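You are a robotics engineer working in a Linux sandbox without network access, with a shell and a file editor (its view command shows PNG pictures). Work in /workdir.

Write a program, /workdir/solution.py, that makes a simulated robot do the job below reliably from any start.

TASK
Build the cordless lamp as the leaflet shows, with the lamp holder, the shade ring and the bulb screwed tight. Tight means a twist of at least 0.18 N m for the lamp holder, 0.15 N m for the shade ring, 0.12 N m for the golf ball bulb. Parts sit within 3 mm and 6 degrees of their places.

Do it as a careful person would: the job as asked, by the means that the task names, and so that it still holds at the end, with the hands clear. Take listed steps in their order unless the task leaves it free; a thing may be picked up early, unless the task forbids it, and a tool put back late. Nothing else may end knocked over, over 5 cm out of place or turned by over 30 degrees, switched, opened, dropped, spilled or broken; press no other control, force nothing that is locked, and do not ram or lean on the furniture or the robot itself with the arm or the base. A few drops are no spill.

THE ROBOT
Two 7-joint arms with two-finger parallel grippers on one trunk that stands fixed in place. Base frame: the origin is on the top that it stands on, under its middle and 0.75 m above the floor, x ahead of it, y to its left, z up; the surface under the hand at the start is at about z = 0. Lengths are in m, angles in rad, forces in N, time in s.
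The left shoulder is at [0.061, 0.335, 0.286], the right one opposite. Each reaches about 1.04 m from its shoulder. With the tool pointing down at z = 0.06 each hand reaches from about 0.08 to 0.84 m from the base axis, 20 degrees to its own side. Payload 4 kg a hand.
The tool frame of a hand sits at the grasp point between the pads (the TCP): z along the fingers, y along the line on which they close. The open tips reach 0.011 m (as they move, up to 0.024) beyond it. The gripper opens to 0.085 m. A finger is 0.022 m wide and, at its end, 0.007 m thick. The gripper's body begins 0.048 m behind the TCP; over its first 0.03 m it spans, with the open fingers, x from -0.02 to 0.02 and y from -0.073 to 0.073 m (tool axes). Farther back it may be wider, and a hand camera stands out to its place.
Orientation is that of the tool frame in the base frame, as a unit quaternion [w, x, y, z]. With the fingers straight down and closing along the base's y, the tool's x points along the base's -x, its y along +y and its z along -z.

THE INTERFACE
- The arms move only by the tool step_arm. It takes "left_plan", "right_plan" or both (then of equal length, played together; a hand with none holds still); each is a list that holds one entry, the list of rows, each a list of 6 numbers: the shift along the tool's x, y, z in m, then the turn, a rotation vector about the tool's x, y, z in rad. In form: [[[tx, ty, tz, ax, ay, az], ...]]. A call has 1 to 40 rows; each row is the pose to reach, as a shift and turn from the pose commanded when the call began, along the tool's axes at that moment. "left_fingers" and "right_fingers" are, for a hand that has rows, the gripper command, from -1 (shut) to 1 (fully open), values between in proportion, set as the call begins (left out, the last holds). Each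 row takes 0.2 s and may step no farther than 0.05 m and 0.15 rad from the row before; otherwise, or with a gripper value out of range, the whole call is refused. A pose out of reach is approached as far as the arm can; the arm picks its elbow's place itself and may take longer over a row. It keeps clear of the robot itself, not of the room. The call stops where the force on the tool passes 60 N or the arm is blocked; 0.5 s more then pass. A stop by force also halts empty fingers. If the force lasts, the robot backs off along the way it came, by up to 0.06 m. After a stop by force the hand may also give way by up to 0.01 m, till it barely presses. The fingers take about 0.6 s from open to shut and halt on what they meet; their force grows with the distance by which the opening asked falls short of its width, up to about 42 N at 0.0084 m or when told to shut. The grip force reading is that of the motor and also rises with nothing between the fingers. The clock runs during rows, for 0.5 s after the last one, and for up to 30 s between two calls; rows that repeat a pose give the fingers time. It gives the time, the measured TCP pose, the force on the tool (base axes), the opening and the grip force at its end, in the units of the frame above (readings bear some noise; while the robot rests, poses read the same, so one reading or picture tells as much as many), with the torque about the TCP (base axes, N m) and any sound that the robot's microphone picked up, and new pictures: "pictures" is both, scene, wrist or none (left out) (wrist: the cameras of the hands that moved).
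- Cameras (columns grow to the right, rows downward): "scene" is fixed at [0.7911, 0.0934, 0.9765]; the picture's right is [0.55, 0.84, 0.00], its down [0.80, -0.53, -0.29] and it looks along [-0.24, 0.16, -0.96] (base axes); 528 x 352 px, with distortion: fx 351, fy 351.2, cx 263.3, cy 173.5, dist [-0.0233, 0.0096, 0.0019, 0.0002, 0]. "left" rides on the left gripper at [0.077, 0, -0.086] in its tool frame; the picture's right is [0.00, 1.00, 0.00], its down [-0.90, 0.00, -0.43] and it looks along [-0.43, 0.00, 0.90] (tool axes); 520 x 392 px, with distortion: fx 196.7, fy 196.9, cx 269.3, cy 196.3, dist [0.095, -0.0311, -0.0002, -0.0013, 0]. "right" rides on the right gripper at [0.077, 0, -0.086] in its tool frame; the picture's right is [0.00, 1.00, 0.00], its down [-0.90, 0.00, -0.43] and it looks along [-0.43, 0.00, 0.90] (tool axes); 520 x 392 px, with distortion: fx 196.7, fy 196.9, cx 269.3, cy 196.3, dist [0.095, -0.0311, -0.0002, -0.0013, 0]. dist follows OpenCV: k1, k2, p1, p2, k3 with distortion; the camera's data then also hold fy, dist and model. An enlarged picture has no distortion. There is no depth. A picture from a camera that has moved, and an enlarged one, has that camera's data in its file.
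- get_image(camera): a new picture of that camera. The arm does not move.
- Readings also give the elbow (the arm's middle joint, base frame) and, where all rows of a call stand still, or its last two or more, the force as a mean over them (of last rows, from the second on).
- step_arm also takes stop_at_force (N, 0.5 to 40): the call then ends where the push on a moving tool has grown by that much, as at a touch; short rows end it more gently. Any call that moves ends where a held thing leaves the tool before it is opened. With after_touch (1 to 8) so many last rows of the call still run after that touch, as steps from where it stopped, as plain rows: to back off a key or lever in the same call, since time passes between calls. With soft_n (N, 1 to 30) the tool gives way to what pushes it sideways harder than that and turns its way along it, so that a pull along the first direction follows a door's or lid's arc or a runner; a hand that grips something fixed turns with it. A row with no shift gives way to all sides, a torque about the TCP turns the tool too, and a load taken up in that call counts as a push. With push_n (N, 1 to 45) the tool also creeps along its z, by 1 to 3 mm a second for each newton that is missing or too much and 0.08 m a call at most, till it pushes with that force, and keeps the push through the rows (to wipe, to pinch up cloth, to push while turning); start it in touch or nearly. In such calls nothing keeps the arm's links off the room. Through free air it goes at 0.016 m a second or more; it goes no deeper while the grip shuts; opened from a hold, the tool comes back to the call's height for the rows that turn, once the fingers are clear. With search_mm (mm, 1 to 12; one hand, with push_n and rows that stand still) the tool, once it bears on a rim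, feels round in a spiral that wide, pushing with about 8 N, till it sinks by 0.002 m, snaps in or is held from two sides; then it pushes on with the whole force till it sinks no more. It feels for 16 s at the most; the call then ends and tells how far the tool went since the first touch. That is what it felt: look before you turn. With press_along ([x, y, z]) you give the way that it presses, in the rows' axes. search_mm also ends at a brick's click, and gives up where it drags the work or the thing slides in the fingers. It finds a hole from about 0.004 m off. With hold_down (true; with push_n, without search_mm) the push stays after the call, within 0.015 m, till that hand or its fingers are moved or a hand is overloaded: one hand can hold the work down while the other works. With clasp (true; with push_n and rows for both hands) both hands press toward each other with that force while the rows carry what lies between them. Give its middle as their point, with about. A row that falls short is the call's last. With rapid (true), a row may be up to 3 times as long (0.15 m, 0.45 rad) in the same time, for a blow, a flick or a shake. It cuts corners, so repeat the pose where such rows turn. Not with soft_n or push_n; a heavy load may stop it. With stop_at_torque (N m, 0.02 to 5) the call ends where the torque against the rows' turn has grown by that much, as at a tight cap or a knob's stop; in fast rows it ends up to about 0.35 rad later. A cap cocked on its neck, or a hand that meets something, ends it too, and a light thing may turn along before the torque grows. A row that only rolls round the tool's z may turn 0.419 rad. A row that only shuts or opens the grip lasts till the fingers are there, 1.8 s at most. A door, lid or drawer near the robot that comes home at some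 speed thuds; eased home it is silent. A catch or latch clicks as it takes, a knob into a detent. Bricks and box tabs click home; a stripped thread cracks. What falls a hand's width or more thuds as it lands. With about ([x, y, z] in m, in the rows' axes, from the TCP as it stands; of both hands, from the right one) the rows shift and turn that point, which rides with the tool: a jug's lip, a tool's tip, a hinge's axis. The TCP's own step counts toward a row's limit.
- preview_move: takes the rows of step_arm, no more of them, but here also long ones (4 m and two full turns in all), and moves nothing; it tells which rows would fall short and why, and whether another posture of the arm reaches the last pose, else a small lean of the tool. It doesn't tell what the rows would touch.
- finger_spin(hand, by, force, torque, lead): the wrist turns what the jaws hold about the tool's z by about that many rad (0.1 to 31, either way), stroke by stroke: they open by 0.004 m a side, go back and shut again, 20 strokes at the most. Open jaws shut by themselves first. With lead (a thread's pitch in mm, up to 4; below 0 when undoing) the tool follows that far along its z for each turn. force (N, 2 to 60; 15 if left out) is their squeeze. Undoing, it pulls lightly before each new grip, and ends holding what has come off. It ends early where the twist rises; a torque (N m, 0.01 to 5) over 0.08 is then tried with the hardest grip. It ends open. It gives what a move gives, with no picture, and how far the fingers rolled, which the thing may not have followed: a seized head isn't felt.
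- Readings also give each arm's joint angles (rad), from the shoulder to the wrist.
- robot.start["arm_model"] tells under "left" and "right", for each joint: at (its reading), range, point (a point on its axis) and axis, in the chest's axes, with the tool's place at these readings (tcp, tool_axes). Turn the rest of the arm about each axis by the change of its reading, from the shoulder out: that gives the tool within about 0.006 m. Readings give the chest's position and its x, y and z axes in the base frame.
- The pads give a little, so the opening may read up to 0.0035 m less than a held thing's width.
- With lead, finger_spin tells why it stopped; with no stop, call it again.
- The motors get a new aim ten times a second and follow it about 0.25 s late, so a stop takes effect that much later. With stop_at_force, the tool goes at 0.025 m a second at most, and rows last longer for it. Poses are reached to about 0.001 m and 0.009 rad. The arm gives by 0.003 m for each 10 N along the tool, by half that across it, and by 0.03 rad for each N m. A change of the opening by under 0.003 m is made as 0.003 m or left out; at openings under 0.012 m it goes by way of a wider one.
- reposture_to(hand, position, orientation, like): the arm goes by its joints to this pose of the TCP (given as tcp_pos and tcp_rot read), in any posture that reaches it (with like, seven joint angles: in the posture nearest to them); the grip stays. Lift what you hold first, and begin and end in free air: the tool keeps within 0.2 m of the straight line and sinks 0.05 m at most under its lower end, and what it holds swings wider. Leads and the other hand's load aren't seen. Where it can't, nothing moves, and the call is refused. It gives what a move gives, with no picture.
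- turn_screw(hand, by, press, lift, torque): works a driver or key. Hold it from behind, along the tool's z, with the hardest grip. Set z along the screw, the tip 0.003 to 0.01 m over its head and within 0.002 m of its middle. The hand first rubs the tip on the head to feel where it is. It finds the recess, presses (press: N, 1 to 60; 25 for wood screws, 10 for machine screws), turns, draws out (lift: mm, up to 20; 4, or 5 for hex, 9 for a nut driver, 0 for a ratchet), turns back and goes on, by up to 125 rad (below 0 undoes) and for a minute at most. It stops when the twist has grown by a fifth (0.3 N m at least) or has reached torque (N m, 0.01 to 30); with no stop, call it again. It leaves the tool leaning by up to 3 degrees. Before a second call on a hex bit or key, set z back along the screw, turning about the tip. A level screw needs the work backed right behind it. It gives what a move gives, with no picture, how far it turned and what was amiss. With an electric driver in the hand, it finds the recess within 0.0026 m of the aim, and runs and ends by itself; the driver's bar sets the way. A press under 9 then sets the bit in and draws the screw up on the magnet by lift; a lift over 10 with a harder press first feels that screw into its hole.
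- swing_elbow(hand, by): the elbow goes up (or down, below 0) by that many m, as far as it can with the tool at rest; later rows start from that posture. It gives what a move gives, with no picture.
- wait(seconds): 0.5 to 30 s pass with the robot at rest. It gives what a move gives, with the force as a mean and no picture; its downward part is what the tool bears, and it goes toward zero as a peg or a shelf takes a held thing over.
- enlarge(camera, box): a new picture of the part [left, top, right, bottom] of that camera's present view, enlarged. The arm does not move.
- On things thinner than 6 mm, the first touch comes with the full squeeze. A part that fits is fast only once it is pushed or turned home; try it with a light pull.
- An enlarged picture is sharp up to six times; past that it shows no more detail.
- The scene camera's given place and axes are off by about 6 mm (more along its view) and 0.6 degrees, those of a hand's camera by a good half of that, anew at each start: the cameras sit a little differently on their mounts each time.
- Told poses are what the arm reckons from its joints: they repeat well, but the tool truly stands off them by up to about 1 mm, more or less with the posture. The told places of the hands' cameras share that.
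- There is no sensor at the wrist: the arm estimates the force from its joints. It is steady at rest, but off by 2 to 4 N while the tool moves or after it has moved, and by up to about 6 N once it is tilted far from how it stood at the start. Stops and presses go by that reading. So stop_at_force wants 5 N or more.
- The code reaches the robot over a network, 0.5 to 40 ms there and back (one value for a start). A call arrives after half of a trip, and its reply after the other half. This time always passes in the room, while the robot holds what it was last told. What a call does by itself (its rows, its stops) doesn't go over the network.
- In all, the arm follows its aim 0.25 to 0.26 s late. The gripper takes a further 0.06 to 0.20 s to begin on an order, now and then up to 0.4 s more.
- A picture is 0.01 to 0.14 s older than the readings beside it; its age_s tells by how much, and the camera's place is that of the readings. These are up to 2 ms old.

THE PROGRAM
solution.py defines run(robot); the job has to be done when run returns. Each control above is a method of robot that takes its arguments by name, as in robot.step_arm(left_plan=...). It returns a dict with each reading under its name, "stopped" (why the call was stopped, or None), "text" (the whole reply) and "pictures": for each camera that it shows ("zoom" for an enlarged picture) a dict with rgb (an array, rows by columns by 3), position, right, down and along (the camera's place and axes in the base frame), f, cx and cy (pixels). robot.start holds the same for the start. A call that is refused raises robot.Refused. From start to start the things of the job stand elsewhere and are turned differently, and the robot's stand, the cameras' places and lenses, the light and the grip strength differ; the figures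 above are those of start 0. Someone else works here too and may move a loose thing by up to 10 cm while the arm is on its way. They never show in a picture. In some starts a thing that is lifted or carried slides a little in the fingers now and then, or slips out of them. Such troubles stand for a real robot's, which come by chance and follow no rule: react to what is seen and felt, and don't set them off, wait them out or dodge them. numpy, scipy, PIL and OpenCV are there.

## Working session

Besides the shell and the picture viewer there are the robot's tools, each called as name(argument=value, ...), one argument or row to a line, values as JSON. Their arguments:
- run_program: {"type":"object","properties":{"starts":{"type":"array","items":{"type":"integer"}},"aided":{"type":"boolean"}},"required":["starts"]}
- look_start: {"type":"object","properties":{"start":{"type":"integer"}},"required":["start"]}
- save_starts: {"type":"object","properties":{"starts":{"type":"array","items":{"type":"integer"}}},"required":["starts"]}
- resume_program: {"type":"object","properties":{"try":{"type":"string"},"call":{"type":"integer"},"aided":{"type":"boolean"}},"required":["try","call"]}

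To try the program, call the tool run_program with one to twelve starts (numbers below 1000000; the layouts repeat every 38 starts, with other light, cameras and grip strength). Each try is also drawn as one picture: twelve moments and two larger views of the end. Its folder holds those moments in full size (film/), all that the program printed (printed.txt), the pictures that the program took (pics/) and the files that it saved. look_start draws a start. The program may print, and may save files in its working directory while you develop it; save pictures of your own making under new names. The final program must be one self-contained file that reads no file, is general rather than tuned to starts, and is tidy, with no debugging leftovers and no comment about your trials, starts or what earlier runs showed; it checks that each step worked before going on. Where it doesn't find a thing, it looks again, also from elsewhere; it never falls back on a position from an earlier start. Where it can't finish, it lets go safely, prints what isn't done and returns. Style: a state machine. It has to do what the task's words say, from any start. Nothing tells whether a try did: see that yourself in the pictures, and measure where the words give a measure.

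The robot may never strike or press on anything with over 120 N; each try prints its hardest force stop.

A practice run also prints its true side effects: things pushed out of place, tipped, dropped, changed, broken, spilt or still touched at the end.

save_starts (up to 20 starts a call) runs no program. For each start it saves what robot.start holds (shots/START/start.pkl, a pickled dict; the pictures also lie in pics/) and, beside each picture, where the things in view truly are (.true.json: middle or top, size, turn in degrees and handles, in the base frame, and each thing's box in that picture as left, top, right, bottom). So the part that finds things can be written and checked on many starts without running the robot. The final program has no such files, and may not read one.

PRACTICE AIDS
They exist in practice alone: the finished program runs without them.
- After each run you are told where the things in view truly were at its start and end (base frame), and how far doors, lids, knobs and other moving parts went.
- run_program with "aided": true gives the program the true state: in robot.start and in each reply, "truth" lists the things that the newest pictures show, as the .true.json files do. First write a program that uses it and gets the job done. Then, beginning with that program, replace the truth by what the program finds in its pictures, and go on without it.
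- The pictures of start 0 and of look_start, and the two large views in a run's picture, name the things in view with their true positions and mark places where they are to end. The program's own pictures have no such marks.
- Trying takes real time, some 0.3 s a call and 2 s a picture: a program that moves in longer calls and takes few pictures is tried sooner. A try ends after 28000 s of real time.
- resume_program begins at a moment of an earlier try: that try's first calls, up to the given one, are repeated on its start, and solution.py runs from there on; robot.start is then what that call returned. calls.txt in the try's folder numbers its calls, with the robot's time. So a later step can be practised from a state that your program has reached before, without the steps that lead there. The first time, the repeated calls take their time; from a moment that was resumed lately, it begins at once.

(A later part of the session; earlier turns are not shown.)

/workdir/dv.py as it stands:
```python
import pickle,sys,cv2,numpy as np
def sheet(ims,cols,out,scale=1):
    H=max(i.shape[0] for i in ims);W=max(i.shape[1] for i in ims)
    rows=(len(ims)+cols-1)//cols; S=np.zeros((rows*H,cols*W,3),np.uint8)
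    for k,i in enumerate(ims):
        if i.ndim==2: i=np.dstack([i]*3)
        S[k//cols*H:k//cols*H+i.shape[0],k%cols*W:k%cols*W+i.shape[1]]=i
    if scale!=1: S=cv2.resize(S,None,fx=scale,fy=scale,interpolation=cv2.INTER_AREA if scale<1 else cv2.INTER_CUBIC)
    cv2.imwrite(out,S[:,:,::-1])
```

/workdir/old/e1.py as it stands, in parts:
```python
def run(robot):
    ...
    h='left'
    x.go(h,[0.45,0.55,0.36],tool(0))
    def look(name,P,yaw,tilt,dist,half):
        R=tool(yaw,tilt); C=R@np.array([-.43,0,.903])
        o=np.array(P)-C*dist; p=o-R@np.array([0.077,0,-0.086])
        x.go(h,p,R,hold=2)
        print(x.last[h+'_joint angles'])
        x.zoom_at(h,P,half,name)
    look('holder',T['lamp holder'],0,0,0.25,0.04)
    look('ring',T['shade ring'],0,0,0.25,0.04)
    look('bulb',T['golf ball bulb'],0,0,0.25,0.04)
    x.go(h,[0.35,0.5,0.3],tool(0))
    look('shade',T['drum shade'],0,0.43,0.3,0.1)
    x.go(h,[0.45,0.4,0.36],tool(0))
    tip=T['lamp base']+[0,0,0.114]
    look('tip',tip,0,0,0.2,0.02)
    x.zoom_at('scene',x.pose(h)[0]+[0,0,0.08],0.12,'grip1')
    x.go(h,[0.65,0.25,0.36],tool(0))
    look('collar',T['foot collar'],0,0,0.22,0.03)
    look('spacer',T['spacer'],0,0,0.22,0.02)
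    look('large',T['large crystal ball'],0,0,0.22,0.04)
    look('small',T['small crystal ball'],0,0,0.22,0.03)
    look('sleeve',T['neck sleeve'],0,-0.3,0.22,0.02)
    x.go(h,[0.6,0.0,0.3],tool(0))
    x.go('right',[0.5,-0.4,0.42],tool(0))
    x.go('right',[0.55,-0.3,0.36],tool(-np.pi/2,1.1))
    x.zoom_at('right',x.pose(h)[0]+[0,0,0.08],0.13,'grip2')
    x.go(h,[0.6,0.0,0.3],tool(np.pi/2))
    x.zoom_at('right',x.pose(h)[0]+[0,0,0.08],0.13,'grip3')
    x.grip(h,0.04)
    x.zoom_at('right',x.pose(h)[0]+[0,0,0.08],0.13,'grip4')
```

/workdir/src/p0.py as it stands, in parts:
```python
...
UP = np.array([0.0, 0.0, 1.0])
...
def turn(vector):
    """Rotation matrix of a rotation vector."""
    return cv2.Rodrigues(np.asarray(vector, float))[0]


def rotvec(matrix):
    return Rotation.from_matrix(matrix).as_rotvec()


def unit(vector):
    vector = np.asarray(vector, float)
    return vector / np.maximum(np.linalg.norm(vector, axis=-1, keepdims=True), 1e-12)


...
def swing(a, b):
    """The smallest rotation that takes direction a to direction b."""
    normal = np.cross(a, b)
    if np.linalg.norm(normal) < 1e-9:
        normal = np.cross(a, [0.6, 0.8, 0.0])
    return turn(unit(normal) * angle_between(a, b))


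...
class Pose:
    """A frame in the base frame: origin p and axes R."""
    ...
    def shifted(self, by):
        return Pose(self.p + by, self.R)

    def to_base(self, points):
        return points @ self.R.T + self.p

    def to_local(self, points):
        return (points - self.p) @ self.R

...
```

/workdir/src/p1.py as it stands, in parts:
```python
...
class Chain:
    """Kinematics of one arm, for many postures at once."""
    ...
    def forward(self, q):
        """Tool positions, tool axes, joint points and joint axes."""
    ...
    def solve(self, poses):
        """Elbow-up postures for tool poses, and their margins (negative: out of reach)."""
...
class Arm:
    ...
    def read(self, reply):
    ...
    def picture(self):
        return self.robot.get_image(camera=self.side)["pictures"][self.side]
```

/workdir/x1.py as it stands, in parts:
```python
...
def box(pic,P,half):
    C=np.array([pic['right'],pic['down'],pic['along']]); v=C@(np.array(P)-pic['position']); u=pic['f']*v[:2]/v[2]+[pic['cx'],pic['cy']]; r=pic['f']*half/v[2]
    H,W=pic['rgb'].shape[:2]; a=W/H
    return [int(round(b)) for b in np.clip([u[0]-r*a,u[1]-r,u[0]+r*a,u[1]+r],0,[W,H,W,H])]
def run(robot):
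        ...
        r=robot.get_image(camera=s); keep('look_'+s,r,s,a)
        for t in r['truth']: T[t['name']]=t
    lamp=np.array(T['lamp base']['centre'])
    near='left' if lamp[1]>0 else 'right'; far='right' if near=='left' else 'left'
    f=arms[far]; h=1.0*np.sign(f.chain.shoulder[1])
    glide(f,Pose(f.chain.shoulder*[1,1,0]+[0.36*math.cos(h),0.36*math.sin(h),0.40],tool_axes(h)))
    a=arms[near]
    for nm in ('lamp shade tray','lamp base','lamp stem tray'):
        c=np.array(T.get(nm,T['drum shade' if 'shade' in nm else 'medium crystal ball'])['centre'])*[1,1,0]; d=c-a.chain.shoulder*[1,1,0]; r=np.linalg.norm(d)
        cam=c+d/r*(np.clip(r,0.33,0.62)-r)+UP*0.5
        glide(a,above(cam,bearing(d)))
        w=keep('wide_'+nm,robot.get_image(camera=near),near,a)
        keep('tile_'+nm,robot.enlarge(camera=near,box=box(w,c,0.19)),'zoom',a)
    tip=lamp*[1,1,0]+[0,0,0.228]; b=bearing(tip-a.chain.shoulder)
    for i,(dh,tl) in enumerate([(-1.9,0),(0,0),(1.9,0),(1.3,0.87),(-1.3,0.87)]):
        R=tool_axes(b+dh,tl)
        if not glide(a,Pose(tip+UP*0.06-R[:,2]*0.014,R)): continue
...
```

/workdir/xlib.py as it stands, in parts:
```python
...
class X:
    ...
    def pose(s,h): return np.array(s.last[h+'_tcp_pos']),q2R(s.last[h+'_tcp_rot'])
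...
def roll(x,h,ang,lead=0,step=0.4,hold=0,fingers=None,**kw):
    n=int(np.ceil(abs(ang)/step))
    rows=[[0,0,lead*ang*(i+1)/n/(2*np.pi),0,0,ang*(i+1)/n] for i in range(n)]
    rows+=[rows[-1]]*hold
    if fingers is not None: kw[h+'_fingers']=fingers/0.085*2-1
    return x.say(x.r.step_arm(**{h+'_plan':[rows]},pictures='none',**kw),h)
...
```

View /workdir/v/a.png

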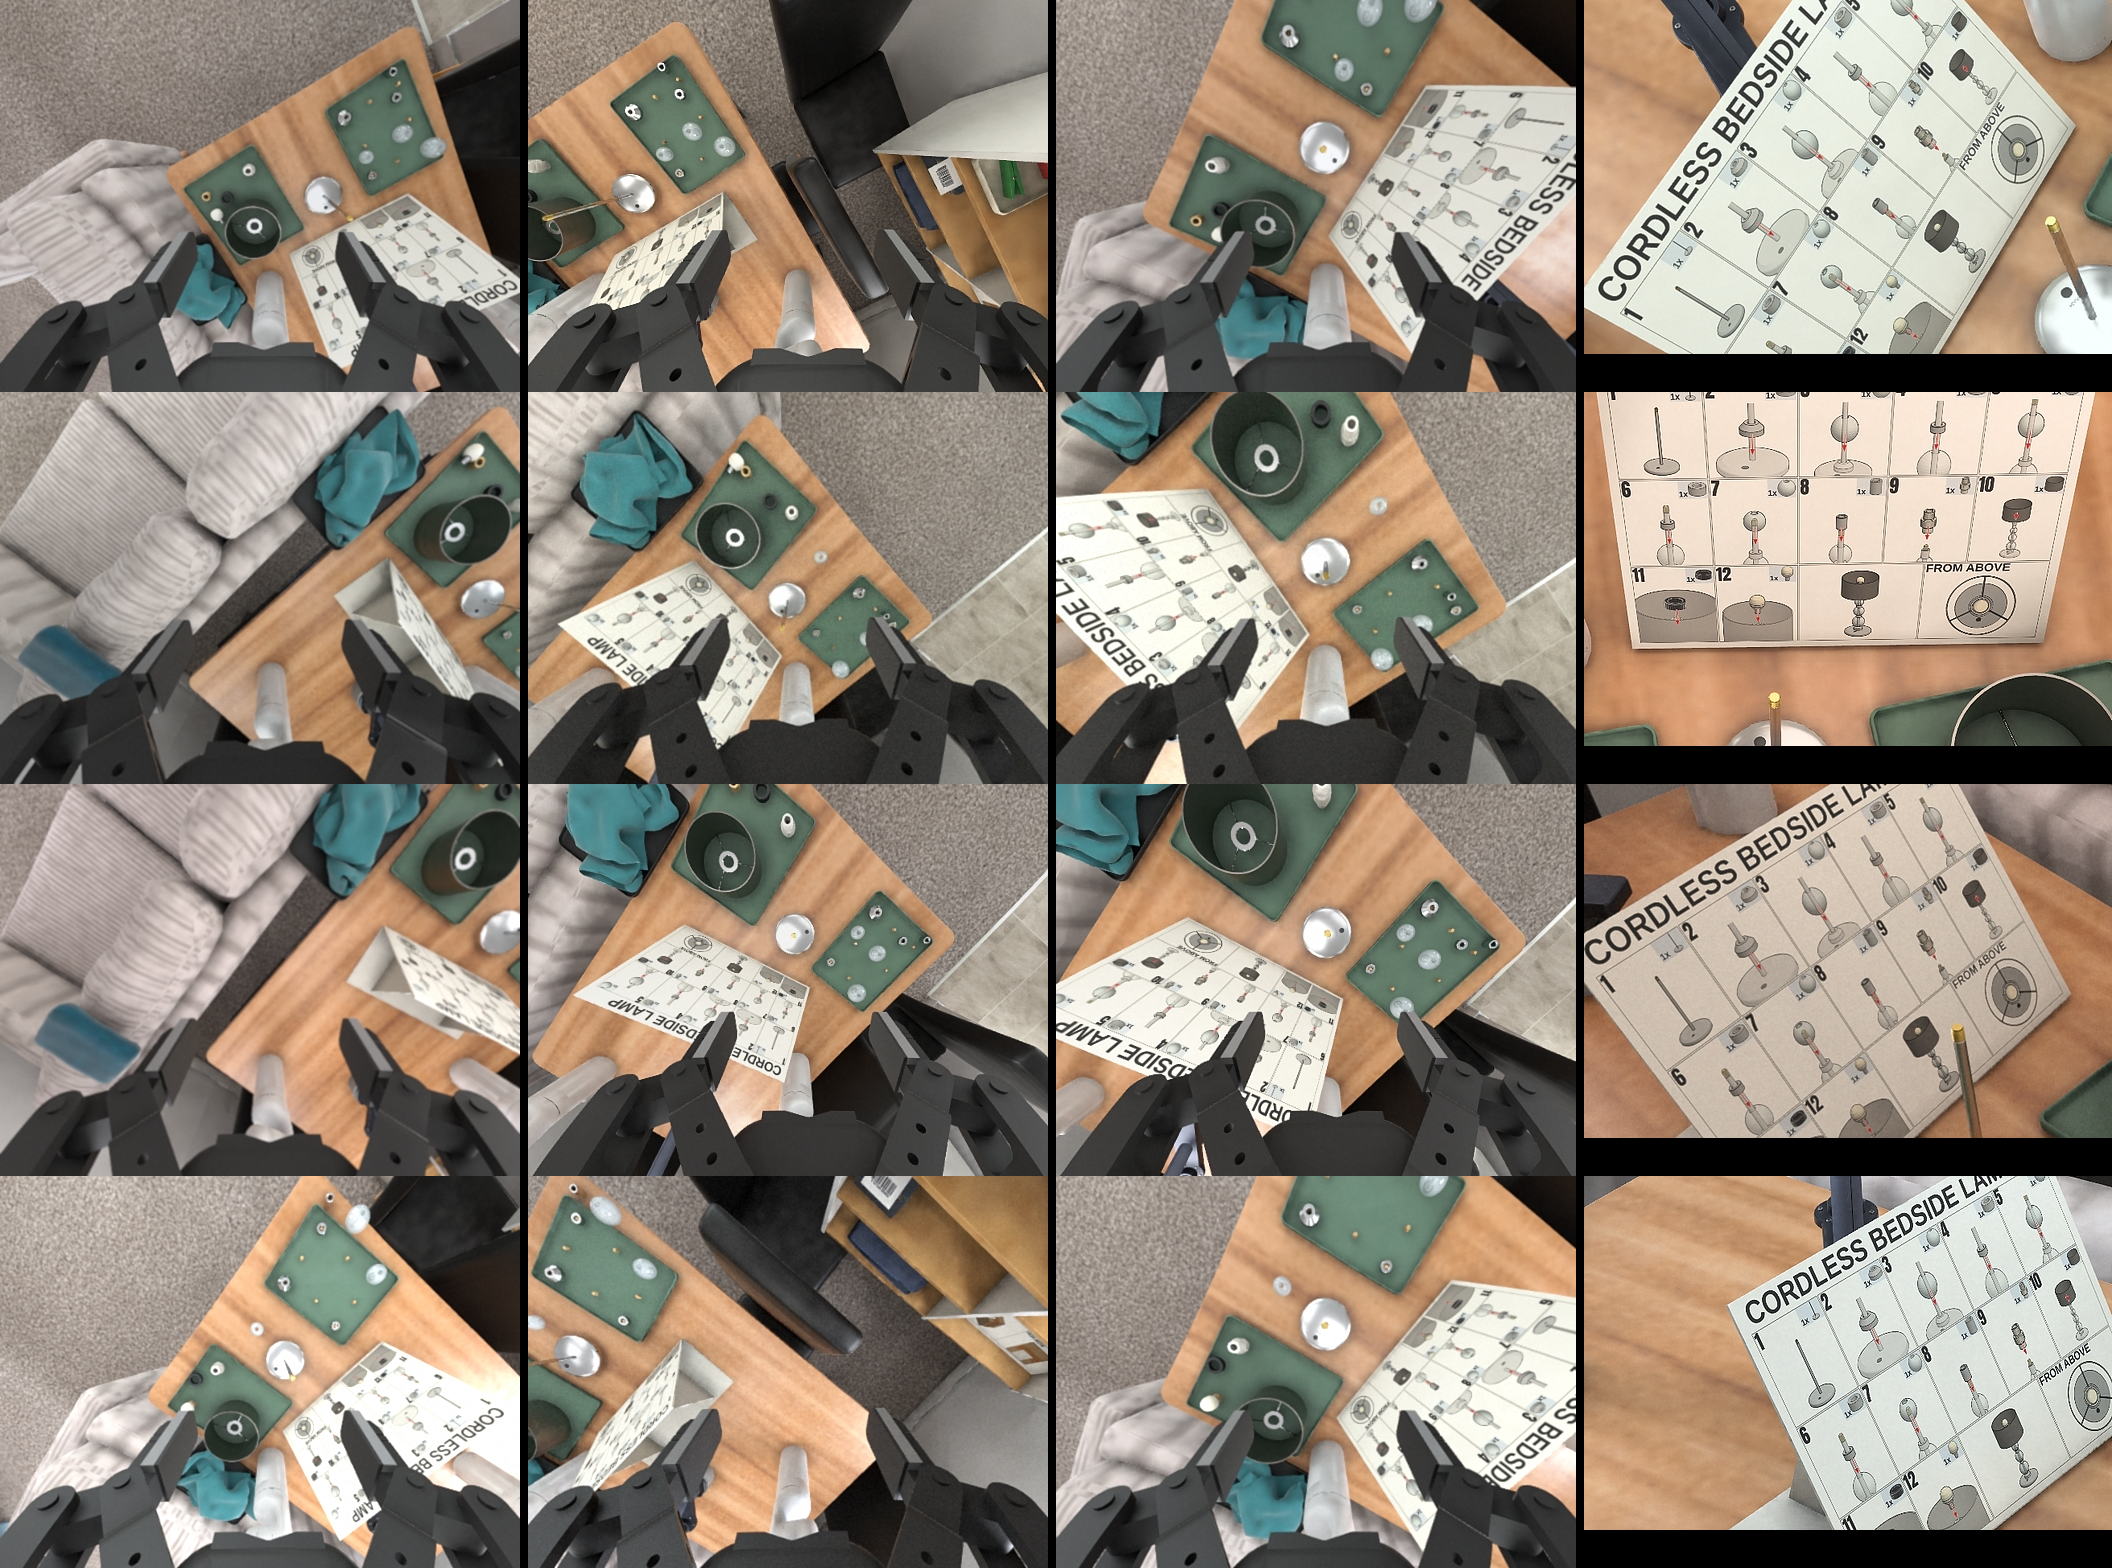

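View /workdir/v/b.png

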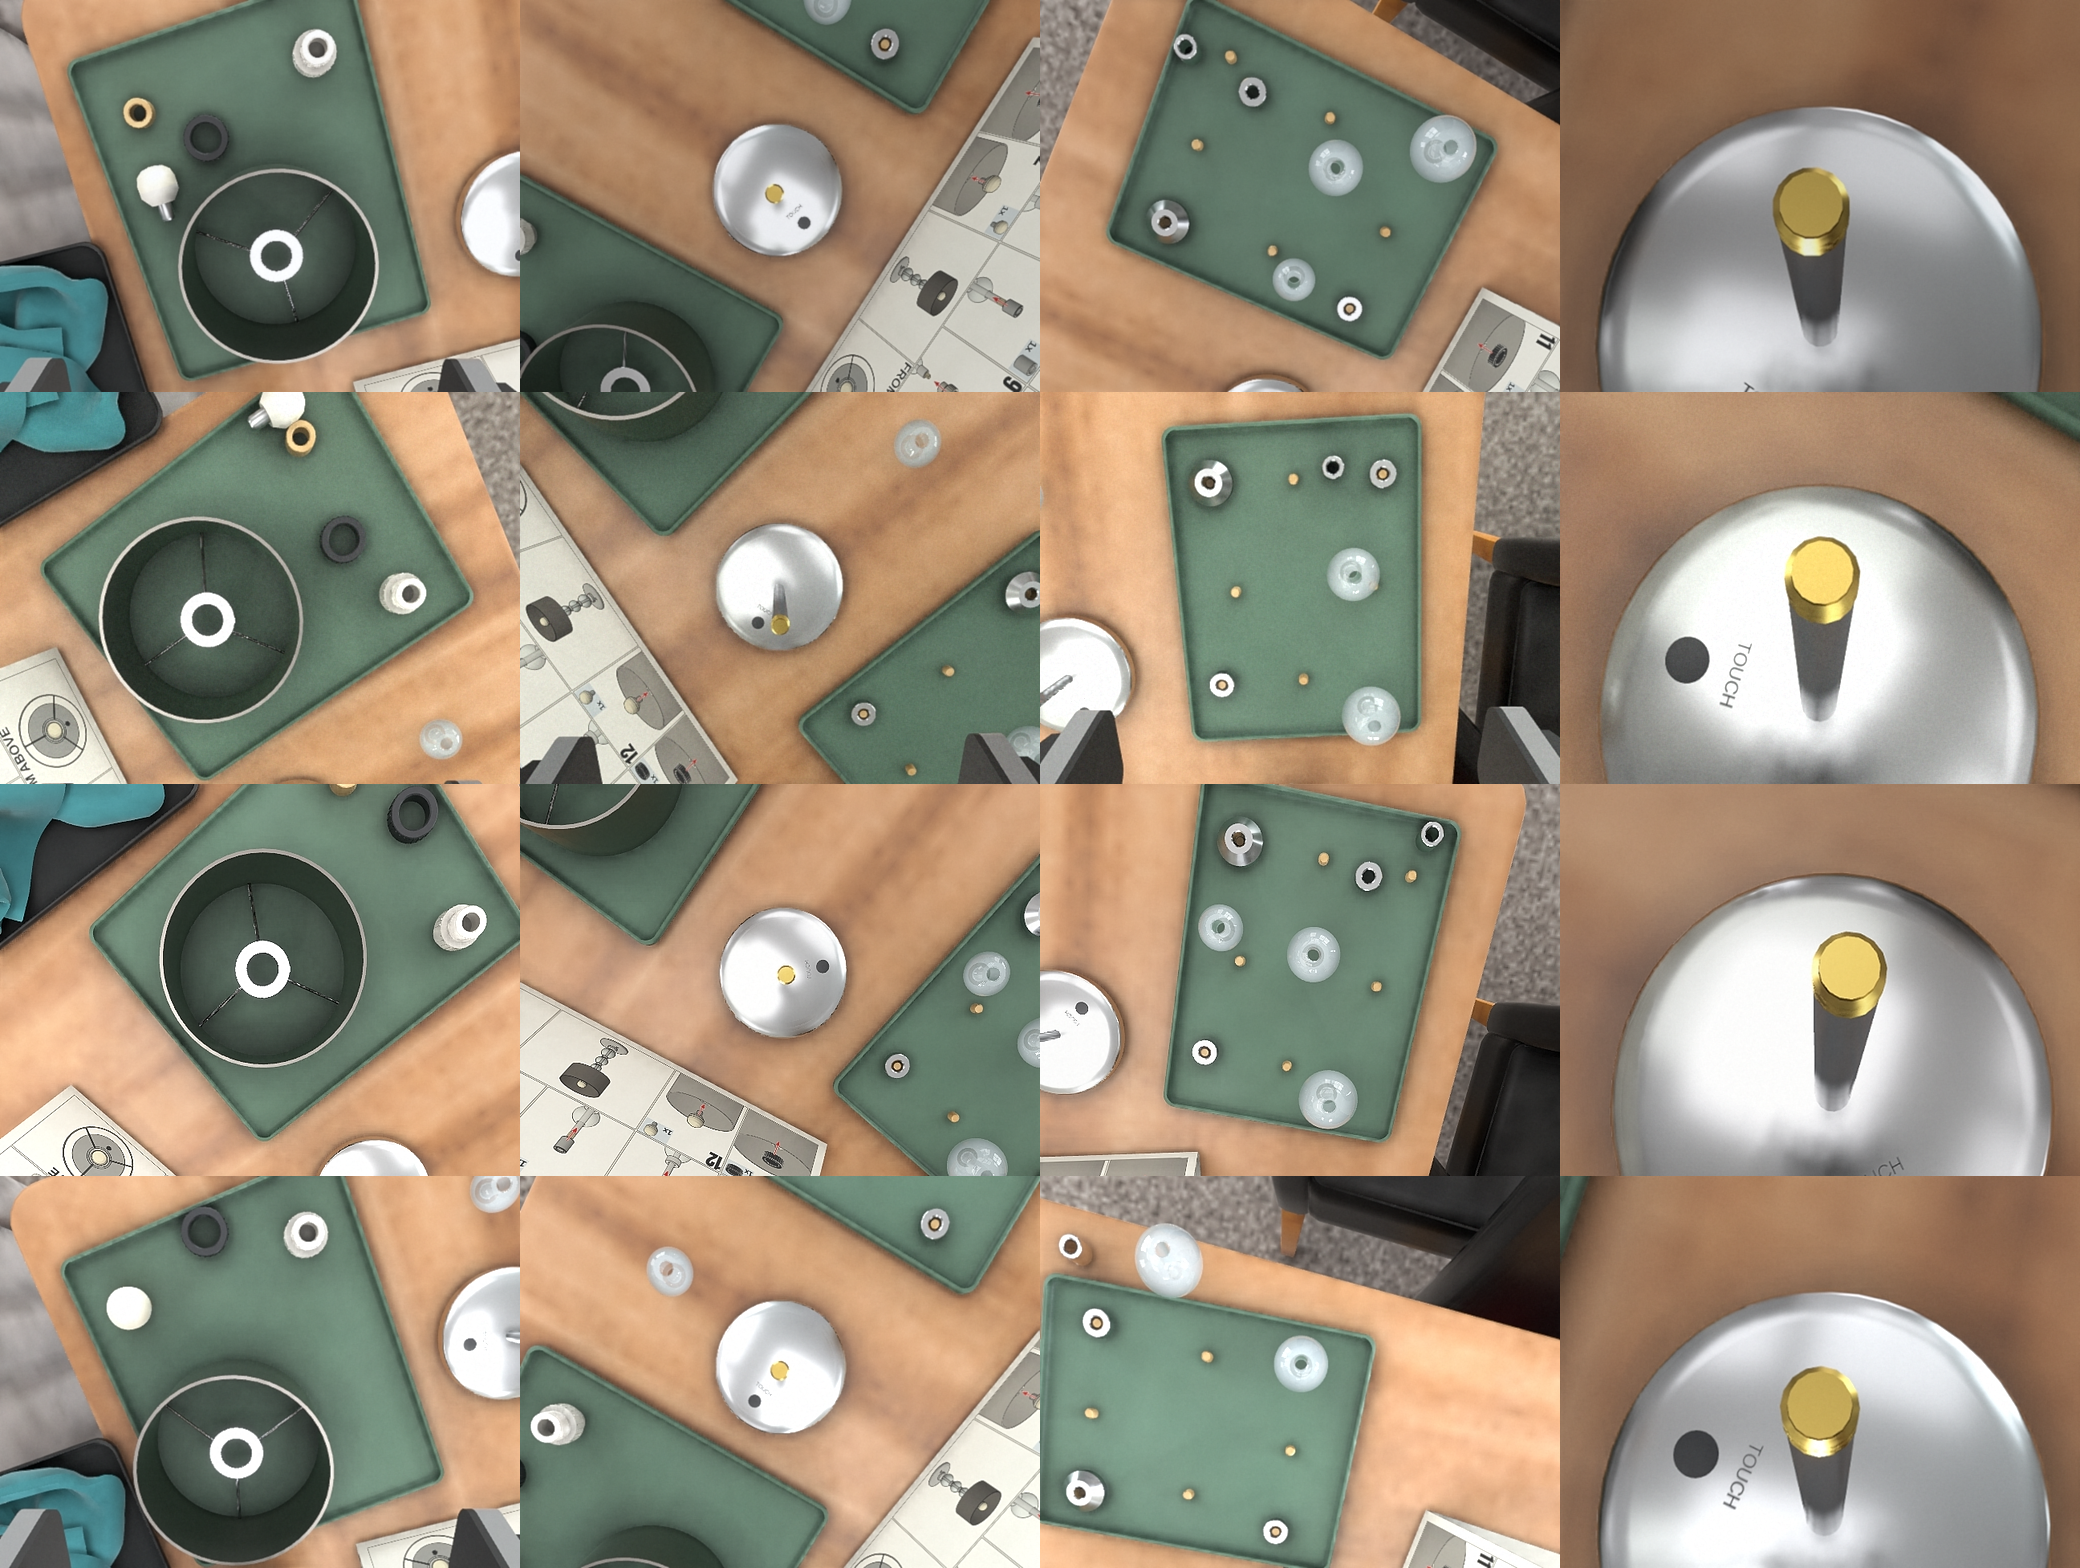

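```bash
cd /workdir && cat > t2.py <<'E'
import pickle,json,time
exec(open('src/p0.py').read()+open('src/p1.py').read())
np.set_printoptions(precision=2,suppress=True,linewidth=200)
L=[]
for s in (0,12,21,19):
    D=pickle.load(open(f'runs/017_start{s}/data.pkl','rb'))
    C={k:Chain(D['start'],k) for k in ('left','right')}
    for side,q0,poses,q1 in D['log']: L.append((C[side],q0,poses,q1))
def emu(c,q,poses,W,ease):
    q=q[None].copy()
    for p,R in poses:
        for it in range(2):
            at,axes_at,points,axes=c.forward(q)
            error=np.hstack([p-at,0.3*rotvec(R@axes_at.transpose(0,2,1))])[0]
            J=np.concatenate([np.cross(axes,at[:,None]-points),0.3*axes],2)[0].T
            inv=(W[:,None]*J.T)@np.linalg.inv((J*W)@J.T+1e-6*np.eye(6))
            e=ease(q[0]); q=q+inv@(error-J@e)+e
    return q[0]
def res(W,ease): return np.array([emu(c,q0,ps,W,ease)-q1 for c,q0,ps,q1 in L])
r=res(np.ones(7),lambda q:0*q); print(np.sqrt((r**2).mean(0)),abs(r).max(0)); print(r[:,2])
def f(x): 
    return res(np.r_[np.exp(x[:3]),1,1,1,1],lambda q:-q*np.array([x[3],0,x[4],0,x[5],0,x[6]])-x[7]*np.sign(q)*np.maximum(abs(q)-2.0,0)*np.array([1,0,1,0,1,0,1]))[:,2]
o=least_squares(f,np.zeros(8),diff_step=None,max_nfev=6,x_scale=[1,1,1,.01,.01,.01,.01,.01]); print(np.round(o.x,4)); print(o.fun,np.sqrt((o.fun**2).mean()))
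E
time python3 t2.py
```

```text
[0.02 0.   0.03 0.   0.01 0.   0.01] [0.07 0.03 0.09 0.01 0.04 0.01 0.04]
[ 0.01  0.04 -0.01  0.    0.01 -0.   -0.   -0.   -0.   -0.01 -0.02 -0.03 -0.   -0.03 -0.   -0.01  0.02 -0.01 -0.01 -0.02 -0.02  0.09  0.01  0.    0.03 -0.04 -0.01  0.03 -0.02 -0.01 -0.02  0.01  0.01
  0.02 -0.01 -0.01 -0.04  0.03  0.02  0.02 -0.01 -0.03  0.03 -0.03 -0.03  0.04  0.04 -0.01]
[ 0.01  0.6  -0.01  0.    0.   -0.    0.   -0.02]
[-0.    0.02 -0.02  0.    0.01 -0.01 -0.01 -0.01  0.   -0.01 -0.03 -0.02 -0.01 -0.01 -0.   -0.01  0.02 -0.01 -0.01 -0.02 -0.01  0.09  0.02 -0.01  0.   -0.02 -0.02  0.03 -0.01 -0.02 -0.01  0.03 -0.
 -0.01 -0.01 -0.02 -0.02  0.02  0.01  0.02 -0.   -0.04  0.03 -0.03 -0.02  0.04  0.02  0.02] 0.02179267915997268
real	0m32.120s
user	0m28.118s
sys	0m0.197s
```

```bash
cd /workdir
python3 - <<'E'
from dv import *
import json
np.set_printoptions(precision=2,suppress=True,linewidth=200)
rows=[]
for i in range(38):
    if i==8: continue
    s=pickle.load(open(f'shots/{i}/start.pkl','rb'))
    for c in ('left','right'):
        im=cv2.GaussianBlur(s['pictures'][c]['rgb'].astype(np.float32),(0,0),1)+4
        a=np.log(im[...,0]/im[...,1]); b=np.log(im[...,2]/im[...,1]); v=im.mean(2)
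        w=(a-b>0.35)&(a>0.15)&(v>80); g=(a+b<-0.3)&(abs(a-b)<0.35)&(v>50)
        f=np.zeros_like(w); f[365:390,230:300]=1
        m=lambda k:(np.median(a[k]),np.median(b[k]),np.median(v[k])) if k.sum()>1500 else (np.nan,)*3
        rows.append(m(w)+m(g)+m(f))
rows=np.array(rows)
print(np.nanpercentile(rows,[0,5,50,95,100],axis=0))
d=rows[:,:6]-np.tile(rows[:,6:],2); print(np.nanpercentile(d,[0,5,50,95,100],axis=0))
for s in (0,12,21,19):
    D=pickle.load(open(f'runs/017_start{s}/data.pkl','rb'))
    for k in D:
        if k.startswith(('tile','wide')):
            im=cv2.GaussianBlur(D[k]['pic']['rgb'].astype(np.float32),(0,0),1)+4
            a=np.log(im[...,0]/im[...,1]); b=np.log(im[...,2]/im[...,1]); v=im.mean(2)
            w=(a-b>0.35)&(a>0.15)&(v>80); g=(a+b<-0.3)&(abs(a-b)<0.35)&(v>50)
            m=lambda k:(np.median(a[k]),np.median(b[k]),np.median(v[k])) if k.sum()>1500 else (np.nan,)*3
            if s in(0,19): print(s,k,np.array(m(w)+m(g)),D[k]['pic']['rgb'].shape,round(D[k]['pic']['f']))
ims=[cv2.imread(f)[:,:,::-1] for f in ['runs/006_start20/hand_%s.png'%n for n in ('foot','large','spacer','medium','small','neck')]]
import glob; print(glob.glob('runs/01[1235]_start20/*.pkl'))
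sheet(ims,6,'v/a.png',0.7)
E
```

```text
[[  0.21  -0.46 103.07  -0.56  -0.49  65.73  -0.04  -0.05  33.13]
 [  0.24  -0.36 125.06  -0.24  -0.17  81.92  -0.02  -0.05  43.7 ]
 [  0.27  -0.29 147.72  -0.2   -0.14 100.35   0.02  -0.01  55.29]
 [  0.31  -0.26 167.06  -0.17  -0.11 121.51   0.06   0.02  77.07]
 [  0.32  -0.23 184.58  -0.15  -0.1  136.94   0.08   0.05  82.55]]
[[  0.22  -0.45  58.4   -0.52  -0.53  10.82]
 [  0.22  -0.33  65.34  -0.24  -0.14  24.73]
 [  0.25  -0.28  90.63  -0.22  -0.13  44.18]
 [  0.27  -0.24 113.87  -0.21  -0.11  67.89]
 [  0.28  -0.23 121.71  -0.2   -0.1   75.21]]
0 wide_lamp shade tray [  0.27  -0.29 142.19  -0.22  -0.14  97.17] (392, 520, 3) 197
0 tile_lamp shade tray [  0.26  -0.27 159.03  -0.2   -0.13 107.22] (392, 520, 3) 523
0 wide_lamp base [  0.26  -0.28 143.98  -0.21  -0.14  98.44] (392, 520, 3) 197
0 tile_lamp base [  0.26  -0.28 132.02  -0.21  -0.14  84.06] (392, 520, 3) 513
0 wide_lamp stem tray [  0.26  -0.28 148.69  -0.21  -0.14 104.27] (392, 520, 3) 197
0 tile_lamp stem tray [  0.26  -0.28 149.22  -0.21  -0.13 107.55] (392, 520, 3) 516
19 wide_lamp shade tray [  0.26  -0.29 168.02  -0.22  -0.13 121.19] (392, 520, 3) 197
19 tile_lamp shade tray [  0.25  -0.26 176.8   -0.2   -0.13 119.28] (392, 520, 3) 532
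19 wide_lamp base [  0.26  -0.28 167.15  -0.22  -0.13 114.91] (392, 520, 3) 197
19 tile_lamp base [  0.25  -0.26 170.23  -0.21  -0.13 113.84] (392, 520, 3) 513
19 wide_lamp stem tray [  0.25  -0.25 173.53  -0.22  -0.13 117.6 ] (392, 520, 3) 197
19 tile_lamp stem tray [  0.24  -0.25 194.44  -0.22  -0.13 139.98] (392, 520, 3) 503
['runs/013_start20/bulb_loose.pkl', 'runs/013_start20/bulb_hand.pkl', 'runs/013_start20/bulb_stand.pkl', 'runs/013_start20/bulb_in.pkl', 'runs/012_start20/shade_on.pkl', 'runs/012_start20/hand_ring.pkl', 'runs/012_start20/shade_above.pkl', 'runs/012_start20/ring_above.pkl', 'runs/012_start20/ring_scene.pkl']
```

View /workdir/v/a.png

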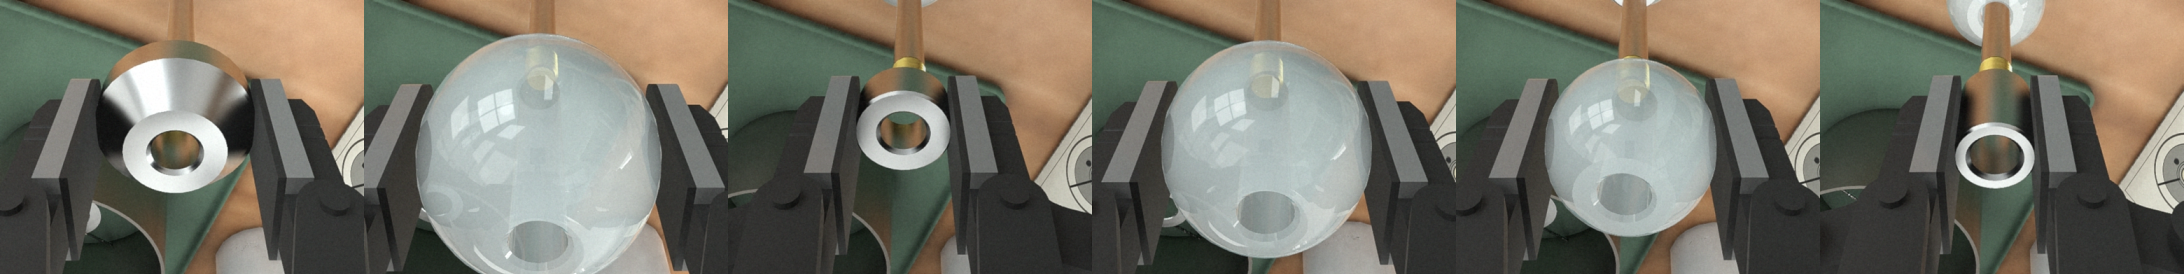

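```bash
cd /workdir && cat > src/p2.py <<'E'


# ------------------------------------------------------------------- parts

def circle(radius, height, count=48):
    """Points of a circle round a part's axis; radius and height in mm."""
    angles = np.arange(count) * 2 * math.pi / count
    return np.stack([radius * np.cos(angles), radius * np.sin(angles), np.full(count, height)], 1) / 1000


@dataclass(frozen=True)
class Piece:
    """A convex solid of revolution, in mm.

    profile: (radius, height) pairs; outline: how far its silhouette can be trusted;
    creases: (radius, height, outward and upward part of the face's normal, trust).
    """
    profile: tuple
    outline: float
    creases: tuple = ()


@dataclass(frozen=True)
class Kind:
    """A kind of part. Lengths in m; heights count from its lower end."""
    name: str
    pieces: tuple
    width: float = 0.0       # across the gripped band
    waist: float = 0.0       # height of that band
    tone: str = "pale"
    two_way: bool = False    # fits either way up

    @property
    def height(self):
        return max(h for piece in self.pieces for _, h in piece.profile) / 1000

    @property
    def radius(self):
        return max(r for piece in self.pieces for r, _ in piece.profile) / 1000


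def ball(name, diameter, height):
    radius, half = diameter / 2, height / 2
    steps = np.linspace(-1, 1, 21) * math.asin(half / radius)
    profile = tuple((radius * math.cos(a), half + radius * math.sin(a)) for a in steps)
    bores = ((5.8, height - 1, 0, 1, 1.0), (5.8, 1, 0, -1, 1.0))
    return Kind(name, (Piece(profile, 1.0, bores),), diameter / 1000, half / 1000, "pale", True)


def tube(name, diameter, height, waist):
    radius = diameter / 2
    profile = ((radius - 0.7, 0), (radius, 0.7), (radius, height - 0.7), (radius - 0.7, height))
    ends = tuple((r, height * (1 + way) / 2 - way * sunk, 0, way, 1.0) for way in (1, -1)
                 for r, sunk in ((radius - 0.35, 0.35), (6.4, 0.6)))
    return Kind(name, (Piece(profile, 0.25, ends),), diameter / 1000, waist, "chrome", True)


COLLAR = Kind("foot collar", (Piece(((20, 0), (20, 6), (12, 18)), 0.25, (
    (20, 6, 0.83, 0.55, 0.7), (12, 18, 0, 1, 1.0), (6.4, 17.4, 0, 1, 1.0),
    (20, 0, 0, -1, 1.0), (6.4, 0.6, 0, -1, 1.0))),), 0.040, 0.003, "chrome")
LARGE_BALL = ball("large ball", 56, 52)
MEDIUM_BALL = ball("medium ball", 48, 43)
SMALL_BALL = ball("small ball", 40, 34)
SPACER = tube("spacer", 24, 12, 0.006)
SLEEVE = tube("neck sleeve", 19, 24, 0.014)
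HOLDER = Kind("lamp holder", (
    Piece(((11, 0), (11, 15)), 1.0, ((11, 0, 0, -1, 0.5), (5.4, 0, 0, -1, 1.0))),
    Piece(((17.5, 15), (17.5, 35)), 1.0),
    Piece(((14, 35), (14, 58)), 0.3, ((14, 58, 0, 1, 1.0), (8, 57, 0, 1, 1.0)))), 0.035, 0.027, "white")
RING = Kind("shade ring", (Piece(((20, 0), (20, 15)), 1.0, (
    (19.3, 15, 0, 1, 1.0), (13.8, 14, 0, 1, 1.0), (19.3, 0, 0, -1, 1.0), (13.8, 1, 0, -1, 1.0))),),
    0.040, 0.012, "black", True)
BULB = Kind("bulb", (
    Piece(((5.5, 0), (5.5, 15)), 0.7),
    Piece(((8, 15), (17.5, 25), (17.5, 37), (15, 44), (9, 49), (3, 50)), 1.0)), 0.035, 0.032, "white")
SHADE = Kind("shade", (Piece(((80, 0), (80, 90)), 0.3, (
    (79, 90, 0, 1, 1.0), (24, 35, 0, 1, 1.0), (14.5, 35, 0, 1, 1.0))),), 0.002, 0.076, "black")
BASE = Kind("lamp base", (Piece(((60, 0), (60, 17), (57, 20)), 1.0),), tone="chrome")
ROD_TIP = Kind("rod tip", (Piece(((5, 0), (5, 5), (4.2, 6.5)), 0.5, ((4.2, 6.5, 0, 1, 1.0),)),))


@dataclass
class Thing:
    """A part and where it is: the origin is on its axis at its lower end, z is its axis."""
    kind: Kind
    pose: Pose
    score: float = 0.0

    @property
    def axis(self):
        return self.pose.R[:, 2]

    @property
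    def middle(self):
        return self.at(self.kind.height / 2)

    def at(self, height):
        return self.pose.p + self.axis * height

    def cloud(self):
        return self.pose.to_base(np.vstack([circle(r, h, 24) for piece in self.kind.pieces
                                            for r, h in piece.profile]))


def posed(kind, middle, axis=UP):
    return Thing(kind, Pose(np.asarray(middle) - unit(axis) * kind.height / 2, swing(UP, axis)))


# ------------------------------------------------------------------ seeing

class View:
    """A picture with its camera."""

    def __init__(self, picture, frame):
        self.rgb, self.frame = picture["rgb"], frame
        self.focal = np.array([picture["f"], picture.get("fy", picture["f"])])
        self.centre = np.array([picture["cx"], picture["cy"]])
        self.dist = np.array(picture.get("dist", np.zeros(5)), float)
        self.size = np.array(self.rgb.shape[1::-1])
        image = cv2.GaussianBlur(self.rgb.astype(np.float32), (0, 0), 0.9)
        self.light = image.mean(2)
        red, green, blue = np.moveaxis(np.log(image + 4), 2, 0)
        self.redness, self.blueness = red - green, blue - green
        toned = np.sqrt(image + 4)
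        self.gx, self.gy = (cv2.Sobel(toned, -1, dx, 1 - dx, scale=0.125) for dx in (1, 0))
        xx, yy, xy = ((a * b).sum(2) for a, b in ((self.gx, self.gx), (self.gy, self.gy), (self.gx, self.gy)))
        self.grain = max(float(np.sqrt(np.percentile(xx + yy, 30))), 0.02)
        self.flow = np.dstack([xx - yy, 2 * xy]) / (xx + yy + (4 * self.grain) ** 2)[..., None]

    def project(self, points):
        local = self.frame.to_local(points)
        flat = np.clip(local[..., :2] / np.maximum(local[..., 2:], 1e-3), -2.0, 2.0)
        if self.dist.any():
            k1, k2, p1, p2, k3 = self.dist
            x, y = flat[..., 0], flat[..., 1]
            rr = np.minimum(x * x + y * y, 3.0)
            gain = 1 + rr * (k1 + rr * (k2 + rr * k3))
            flat = np.stack([x * gain + 2 * p1 * x * y + p2 * (rr + 2 * x * x),
                             y * gain + p1 * (rr + 2 * y * y) + 2 * p2 * x * y], -1)
        return flat * self.focal + self.centre

    def on_level(self, pixels, height):
        """Where the rays of these pixels meet a level plane."""
        flat = (np.reshape(pixels, (-1, 1, 2)) - self.centre) / self.focal
        flat = cv2.undistortPoints(flat, np.eye(3), self.dist).reshape(-1, 2)
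        rays = np.column_stack([flat, np.ones(len(flat))]) @ self.frame.R.T
        return self.frame.p + rays * ((height - self.frame.p[2]) / np.minimum(rays[:, 2:], -1e-3))

    def holds(self, pixels, border=2):
        return ((pixels > border) & (pixels < self.size - 1 - border)).all(-1)

    def pixel_size(self, point):
        return self.frame.to_local(point)[2] / self.focal[0]

    def silhouette(self, thing, grow=0):
        mask = np.zeros(self.rgb.shape[:2], np.uint8)
        for piece in thing.kind.pieces:
            cloud = np.vstack([circle(r, h) for r, h in piece.profile])
            cv2.fillConvexPoly(mask, cv2.convexHull(self.project(thing.pose.to_base(cloud)).round().astype(np.int32)), 1)
        return widen(mask, grow)


def widen(mask, by):
    """Grows a mask by so many pixels, or shrinks it."""
    kernel = cv2.getStructuringElement(cv2.MORPH_ELLIPSE, (2 * round(abs(by)) + 1,) * 2)
    return (cv2.dilate if by > 0 else cv2.erode)(mask.astype(np.uint8), kernel) > 0


def sample(image, pixels):
    pixels = pixels.astype(np.float32)
    return cv2.remap(image, pixels[..., 0], pixels[..., 1], cv2.INTER_LINEAR)


def edges_of(thing, view, spacing=3.0):
    """Points on the visible edges of a thing, their normals in the picture, and their trust."""
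    eye = thing.pose.to_local(view.frame.p)
    pieces = sorted(thing.kind.pieces, key=lambda piece: abs(np.mean(piece.profile, 0)[1] / 1000 - eye[2]))
    found, covers = [], []
    for piece in pieces:
        cloud = np.vstack([circle(r, h) for r, h in piece.profile])
        pixels = view.project(thing.pose.to_base(cloud))
        hull = cv2.convexHull(pixels.astype(np.float32), returnPoints=False)[:, 0]
        loops = [(cloud[hull], None, piece.outline)]
        loops += [(circle(r, h), (out, up), trust) for r, h, out, up, trust in piece.creases]
        for loop, face, trust in loops:
            loop = np.vstack([loop, loop[:1]])
            path = view.project(thing.pose.to_base(loop))
            run = np.r_[0, np.cumsum(np.linalg.norm(np.diff(path, axis=0), axis=1))]
            count = int(np.clip(run[-1] / spacing, 8, 90))
            stops = (np.arange(count) + 0.5) * run[-1] / count
            points = np.column_stack([np.interp(stops, run, c) for c in loop.T])
            at = view.project(thing.pose.to_base(points))
            along = np.column_stack([np.interp(stops + 1, run, c, period=run[-1])
                                     - np.interp(stops - 1, run, c, period=run[-1]) for c in path.T])
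            seen = np.ones(count, bool)
            if face:
                normal = unit(points * [1, 1, 0]) * face[0] + UP * face[1]
                seen &= (normal * unit(eye - points)).sum(1) > 0.15
            for cover in covers:
                side, to = np.roll(cover, -1, 0) - cover, at[:, None] - cover
                inward = unit(side)[:, 0] * to[..., 1] - unit(side)[:, 1] * to[..., 0]
                seen &= inward.min(1) < -1.0
            found.append(np.column_stack([thing.pose.to_base(points), unit(along[:, ::-1] * [1, -1]),
                                          np.full(count, trust)])[seen])
        covers.append(pixels[hull])
    found = np.vstack(found)
    return found[:, :3], found[:, 3:5], found[:, 5]


def agreement(view, pixels, normals, trust, flow=None):
    """How well the picture's edges run along the given ones: about 1 at best, 0 by chance."""
    doubled = np.column_stack([normals[:, 0] ** 2 - normals[:, 1] ** 2, 2 * normals[:, 0] * normals[:, 1]])
    met = sample(view.flow if flow is None else flow, pixels.reshape(-1, len(normals), 2))
    return (met * doubled).sum(2) @ trust / trust.sum()


def slide(thing, view, reach, within=None):
    """Slides a thing across the view, up to reach, to where its edges agree best with the picture."""
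    points, normals, trust = edges_of(thing, view, 4.0)
    size = view.pixel_size(thing.middle)
    step = max(1.0, reach / size / 28)
    grid = np.arange(-reach / size, reach / size + step, step)
    shifts = np.stack(np.meshgrid(grid, grid), -1).reshape(-1, 2)
    if within is not None:
        shifts = shifts[sample(within.astype(np.float32), (view.project(thing.middle) + shifts)[None])[0] > 0.5]
        if not len(shifts):
            return Thing(thing.kind, thing.pose, 0.0)
    flow = cv2.GaussianBlur(view.flow, (0, 0), 0.7 * step)
    scores = agreement(view, view.project(points) + shifts[:, None], normals, trust, flow)
    best = scores.argmax()
    start, end = view.on_level([view.project(thing.middle), view.project(thing.middle) + shifts[best]],
                               thing.middle[2])
    return Thing(thing.kind, thing.pose.shifted(end - start), float(scores[best]))


def fit(thing, view, rise=0.0005, lean=0.003, reach=0.002):
    """Pulls a thing's edges onto the picture's. rise and lean: how far its height and axis may give."""
    kind, prior = thing.kind, thing
    size = view.pixel_size(thing.middle)
    give = np.array([1.0, 1.0, rise, lean, lean, lean])
    for share in (1.0, 1.0, 0.7, 0.5, 0.35, 0.25, 0.25):
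        points, normals, trust = edges_of(thing, view)
        pixels = view.project(points)
        window = max(2.0, share * reach / size)
        offsets = np.linspace(-window, window, 2 * math.ceil(window * 2) + 1)
        line = pixels[:, None] + normals[:, None] * offsets[:, None]
        slope = np.linalg.norm(sample(view.gx, line) * normals[:, :1, None]
                               + sample(view.gy, line) * normals[:, 1:, None], axis=2)
        peaks = (slope > np.roll(slope, 1, 1)) & (slope >= np.roll(slope, -1, 1))
        peaks[:, [0, -1]] = False
        merit = peaks * slope * np.exp(-(offsets / window) ** 2)
        best = merit.argmax(1)
        strength = (slope * peaks)[np.arange(len(best)), best]
        miss = offsets[best]
        weight = trust * view.holds(pixels) * strength ** 2 / (strength ** 2 + (4 * view.grain) ** 2)
        moves = np.hstack([np.tile(np.eye(3), (len(points), 1, 1)),
                           np.cross(np.eye(3), (points - thing.middle)[:, None])])
        J = ((view.project(points[:, None] + 1e-5 * moves) - pixels[:, None]) * normals[:, None]).sum(2) / 1e-5
        drift = np.r_[thing.middle - prior.middle, np.cross(prior.axis, thing.axis)]
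        noise = max(1.5, 0.0006 / size)
        change = np.zeros(6)
        for _ in range(4):
            w = weight / (1 + ((miss - J @ change) / (0.4 * window)) ** 2) / noise ** 2
            change = np.linalg.solve((J.T * w) @ J + np.diag(give ** -2), (J.T * w) @ miss - drift / give ** 2)
        thing = posed(kind, thing.middle + change[:3], turn(change[3:]) @ thing.axis)
    points, normals, trust = edges_of(thing, view)
    thing.score = float(agreement(view, view.project(points), normals, trust)[0])
    return thing
E
cat > vd.py <<'E'
exec(''.join(open(f'src/p{i}.py').read() for i in range(3)))
from dv import *
import json,glob,time
np.set_printoptions(precision=2,suppress=True,linewidth=200)
KINDS={'foot collar':COLLAR,'large crystal ball':LARGE_BALL,'medium crystal ball':MEDIUM_BALL,'small crystal ball':SMALL_BALL,'spacer':SPACER,'neck sleeve':SLEEVE,'lamp holder':HOLDER,'shade ring':RING,'golf ball bulb':BULB,'drum shade':SHADE,'lamp base':BASE}
def told(pic): return Pose(np.array(pic['position']),np.column_stack([pic['right'],pic['down'],pic['along']]))
def mk(pic): return View(pic,told(pic))
def draw(view,things,k=1,im=None):
    im=cv2.resize(view.rgb,None,fx=k,fy=k,interpolation=cv2.INTER_CUBIC) if im is None else im
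    for t in things:
        P,n,w=edges_of(t,view)
        for u,ww in zip(view.project(P),w):
            cv2.circle(im,tuple(int(round(v)) for v in (u+.5)*k-.5),1 if k>1 else 0,(255,0,0) if ww>.6 else (0,0,255),-1)
        u=view.project(t.middle)*k
        cv2.putText(im,f'{t.kind.name[:9]} {t.score:.2f}',(int(np.clip(u[0]-30,0,im.shape[1]-110)),int(np.clip(u[1]-t.kind.radius/view.pixel_size(t.middle)*k-4,12,im.shape[0]))),0,0.45,(255,255,0),1)
    return im
E
cat > t3.py <<'E'
from vd import *
T=json.load(open('shots/30/pics/000_scene.true.json'))['things']
for t in T:
    if t['name'] in KINDS: print(t['name'],t['centre'],t['yaw'],t['tilt'],t['foot_top_z'])
ims=[]
for n,name in dict(collar='foot collar',holder='lamp holder',large='large crystal ball',ring='shade ring',shade='drum shade',sleeve='neck sleeve',small='small crystal ball',spacer='spacer',bulb='golf ball bulb',tip='lamp base').items():
    v=mk(pickle.load(open(f'runs/005_start30/{n}.pkl','rb')))
    c=[t for t in T if t['name']==name]
    t=min(c,key=lambda t:np.linalg.norm(v.project(np.array(t['centre']))-v.size/2)); k=KINDS[name]
    th=posed(k,t['centre'])
    if n=='tip': th=posed(ROD_TIP,np.r_[t['centre'][:2],0.228-ROD_TIP.height/2])
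    t0=time.time()
    if n=='bulb':
        th=max((slide(posed(k,t['centre'],[math.cos(a),math.sin(a),0]),v,0.012) for a in np.arange(24)*math.pi/12),key=lambda t:t.score)
        f=fit(th,v,0.003,0.3,0.003)
    else: th=slide(th,v,0.012); f=fit(th,v,0.004,0.1)
    print(n,round(th.score,2),round(f.score,2),(f.middle-t['centre'])*1000,f.axis,round(v.grain,3),round(time.time()-t0,2))
    ims.append(draw(v,[f]))
sheet(ims,4,'v/a.png')
E
python3 t3.py
```

```text
lamp base [0.486, 0.279, 0.114] -53.0 0 [0.0, 0.228]
foot collar [0.63, 0.217, 0.014] 134.0 0 [0.005, 0.023]
large crystal ball [0.581, 0.081, 0.031] 143.0 0 [0.005, 0.057]
spacer [0.667, 0.116, 0.011] -22.0 0 [0.005, 0.017]
medium crystal ball [0.648, 0.011, 0.027] -18.0 0 [0.005, 0.048]
spacer [0.49, 0.089, 0.011] 134.0 0 [0.005, 0.017]
small crystal ball [0.532, 0.148, 0.022] -57.0 0 [0.005, 0.039]
neck sleeve [0.762, 0.047, 0.012] 17.0 0 [0.0, 0.024]
drum shade [0.268, 0.428, 0.05] 30.0 0 [0.005, 0.095]
lamp holder [0.442, 0.457, 0.034] 137.0 0 [0.005, 0.063]
shade ring [0.383, 0.512, 0.013] 137.0 0 [0.005, 0.02]
golf ball bulb [0.368, 0.587, 0.023] -89.0 90 [0.005, 0.04]
collar 0.45 0.65 [-3.48 -1.3   1.19] [-0.07  0.    1.  ] 0.027 0.19
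holder 0.5 0.79 [  2.61  -0.96 -15.6 ] [0.05 0.   1.  ] 0.027 0.13
large 0.76 0.95 [-4.42 -1.6  -0.07] [-0.01  0.    1.  ] 0.022 0.06
ring 0.7 0.77 [-3.41 -1.54 -1.8 ] [-0.    0.01  1.  ] 0.026 0.1
shade 0.87 0.92 [-3.55 -1.04  0.75] [0.   0.05 1.  ] 0.039 0.08
sleeve 0.42 0.49 [-3.72 -0.78 -0.69] [0.02 0.02 1.  ] 0.024 0.1
small 0.73 0.94 [-3.39 -1.05  0.07] [-0.02  0.01  1.  ] 0.024 0.07
spacer 0.47 0.56 [-4.4  -0.64  0.49] [-0.03  0.02  1.  ] 0.021 0.1
bulb 0.66 0.8 [-4.74 -1.61  0.83] [-1.   -0.01  0.04] 0.025 0.78
tip 0.49 0.75 [ -5.03  -1.47 111.15] [-0.01  0.01  1.  ] 0.022 0.06
```

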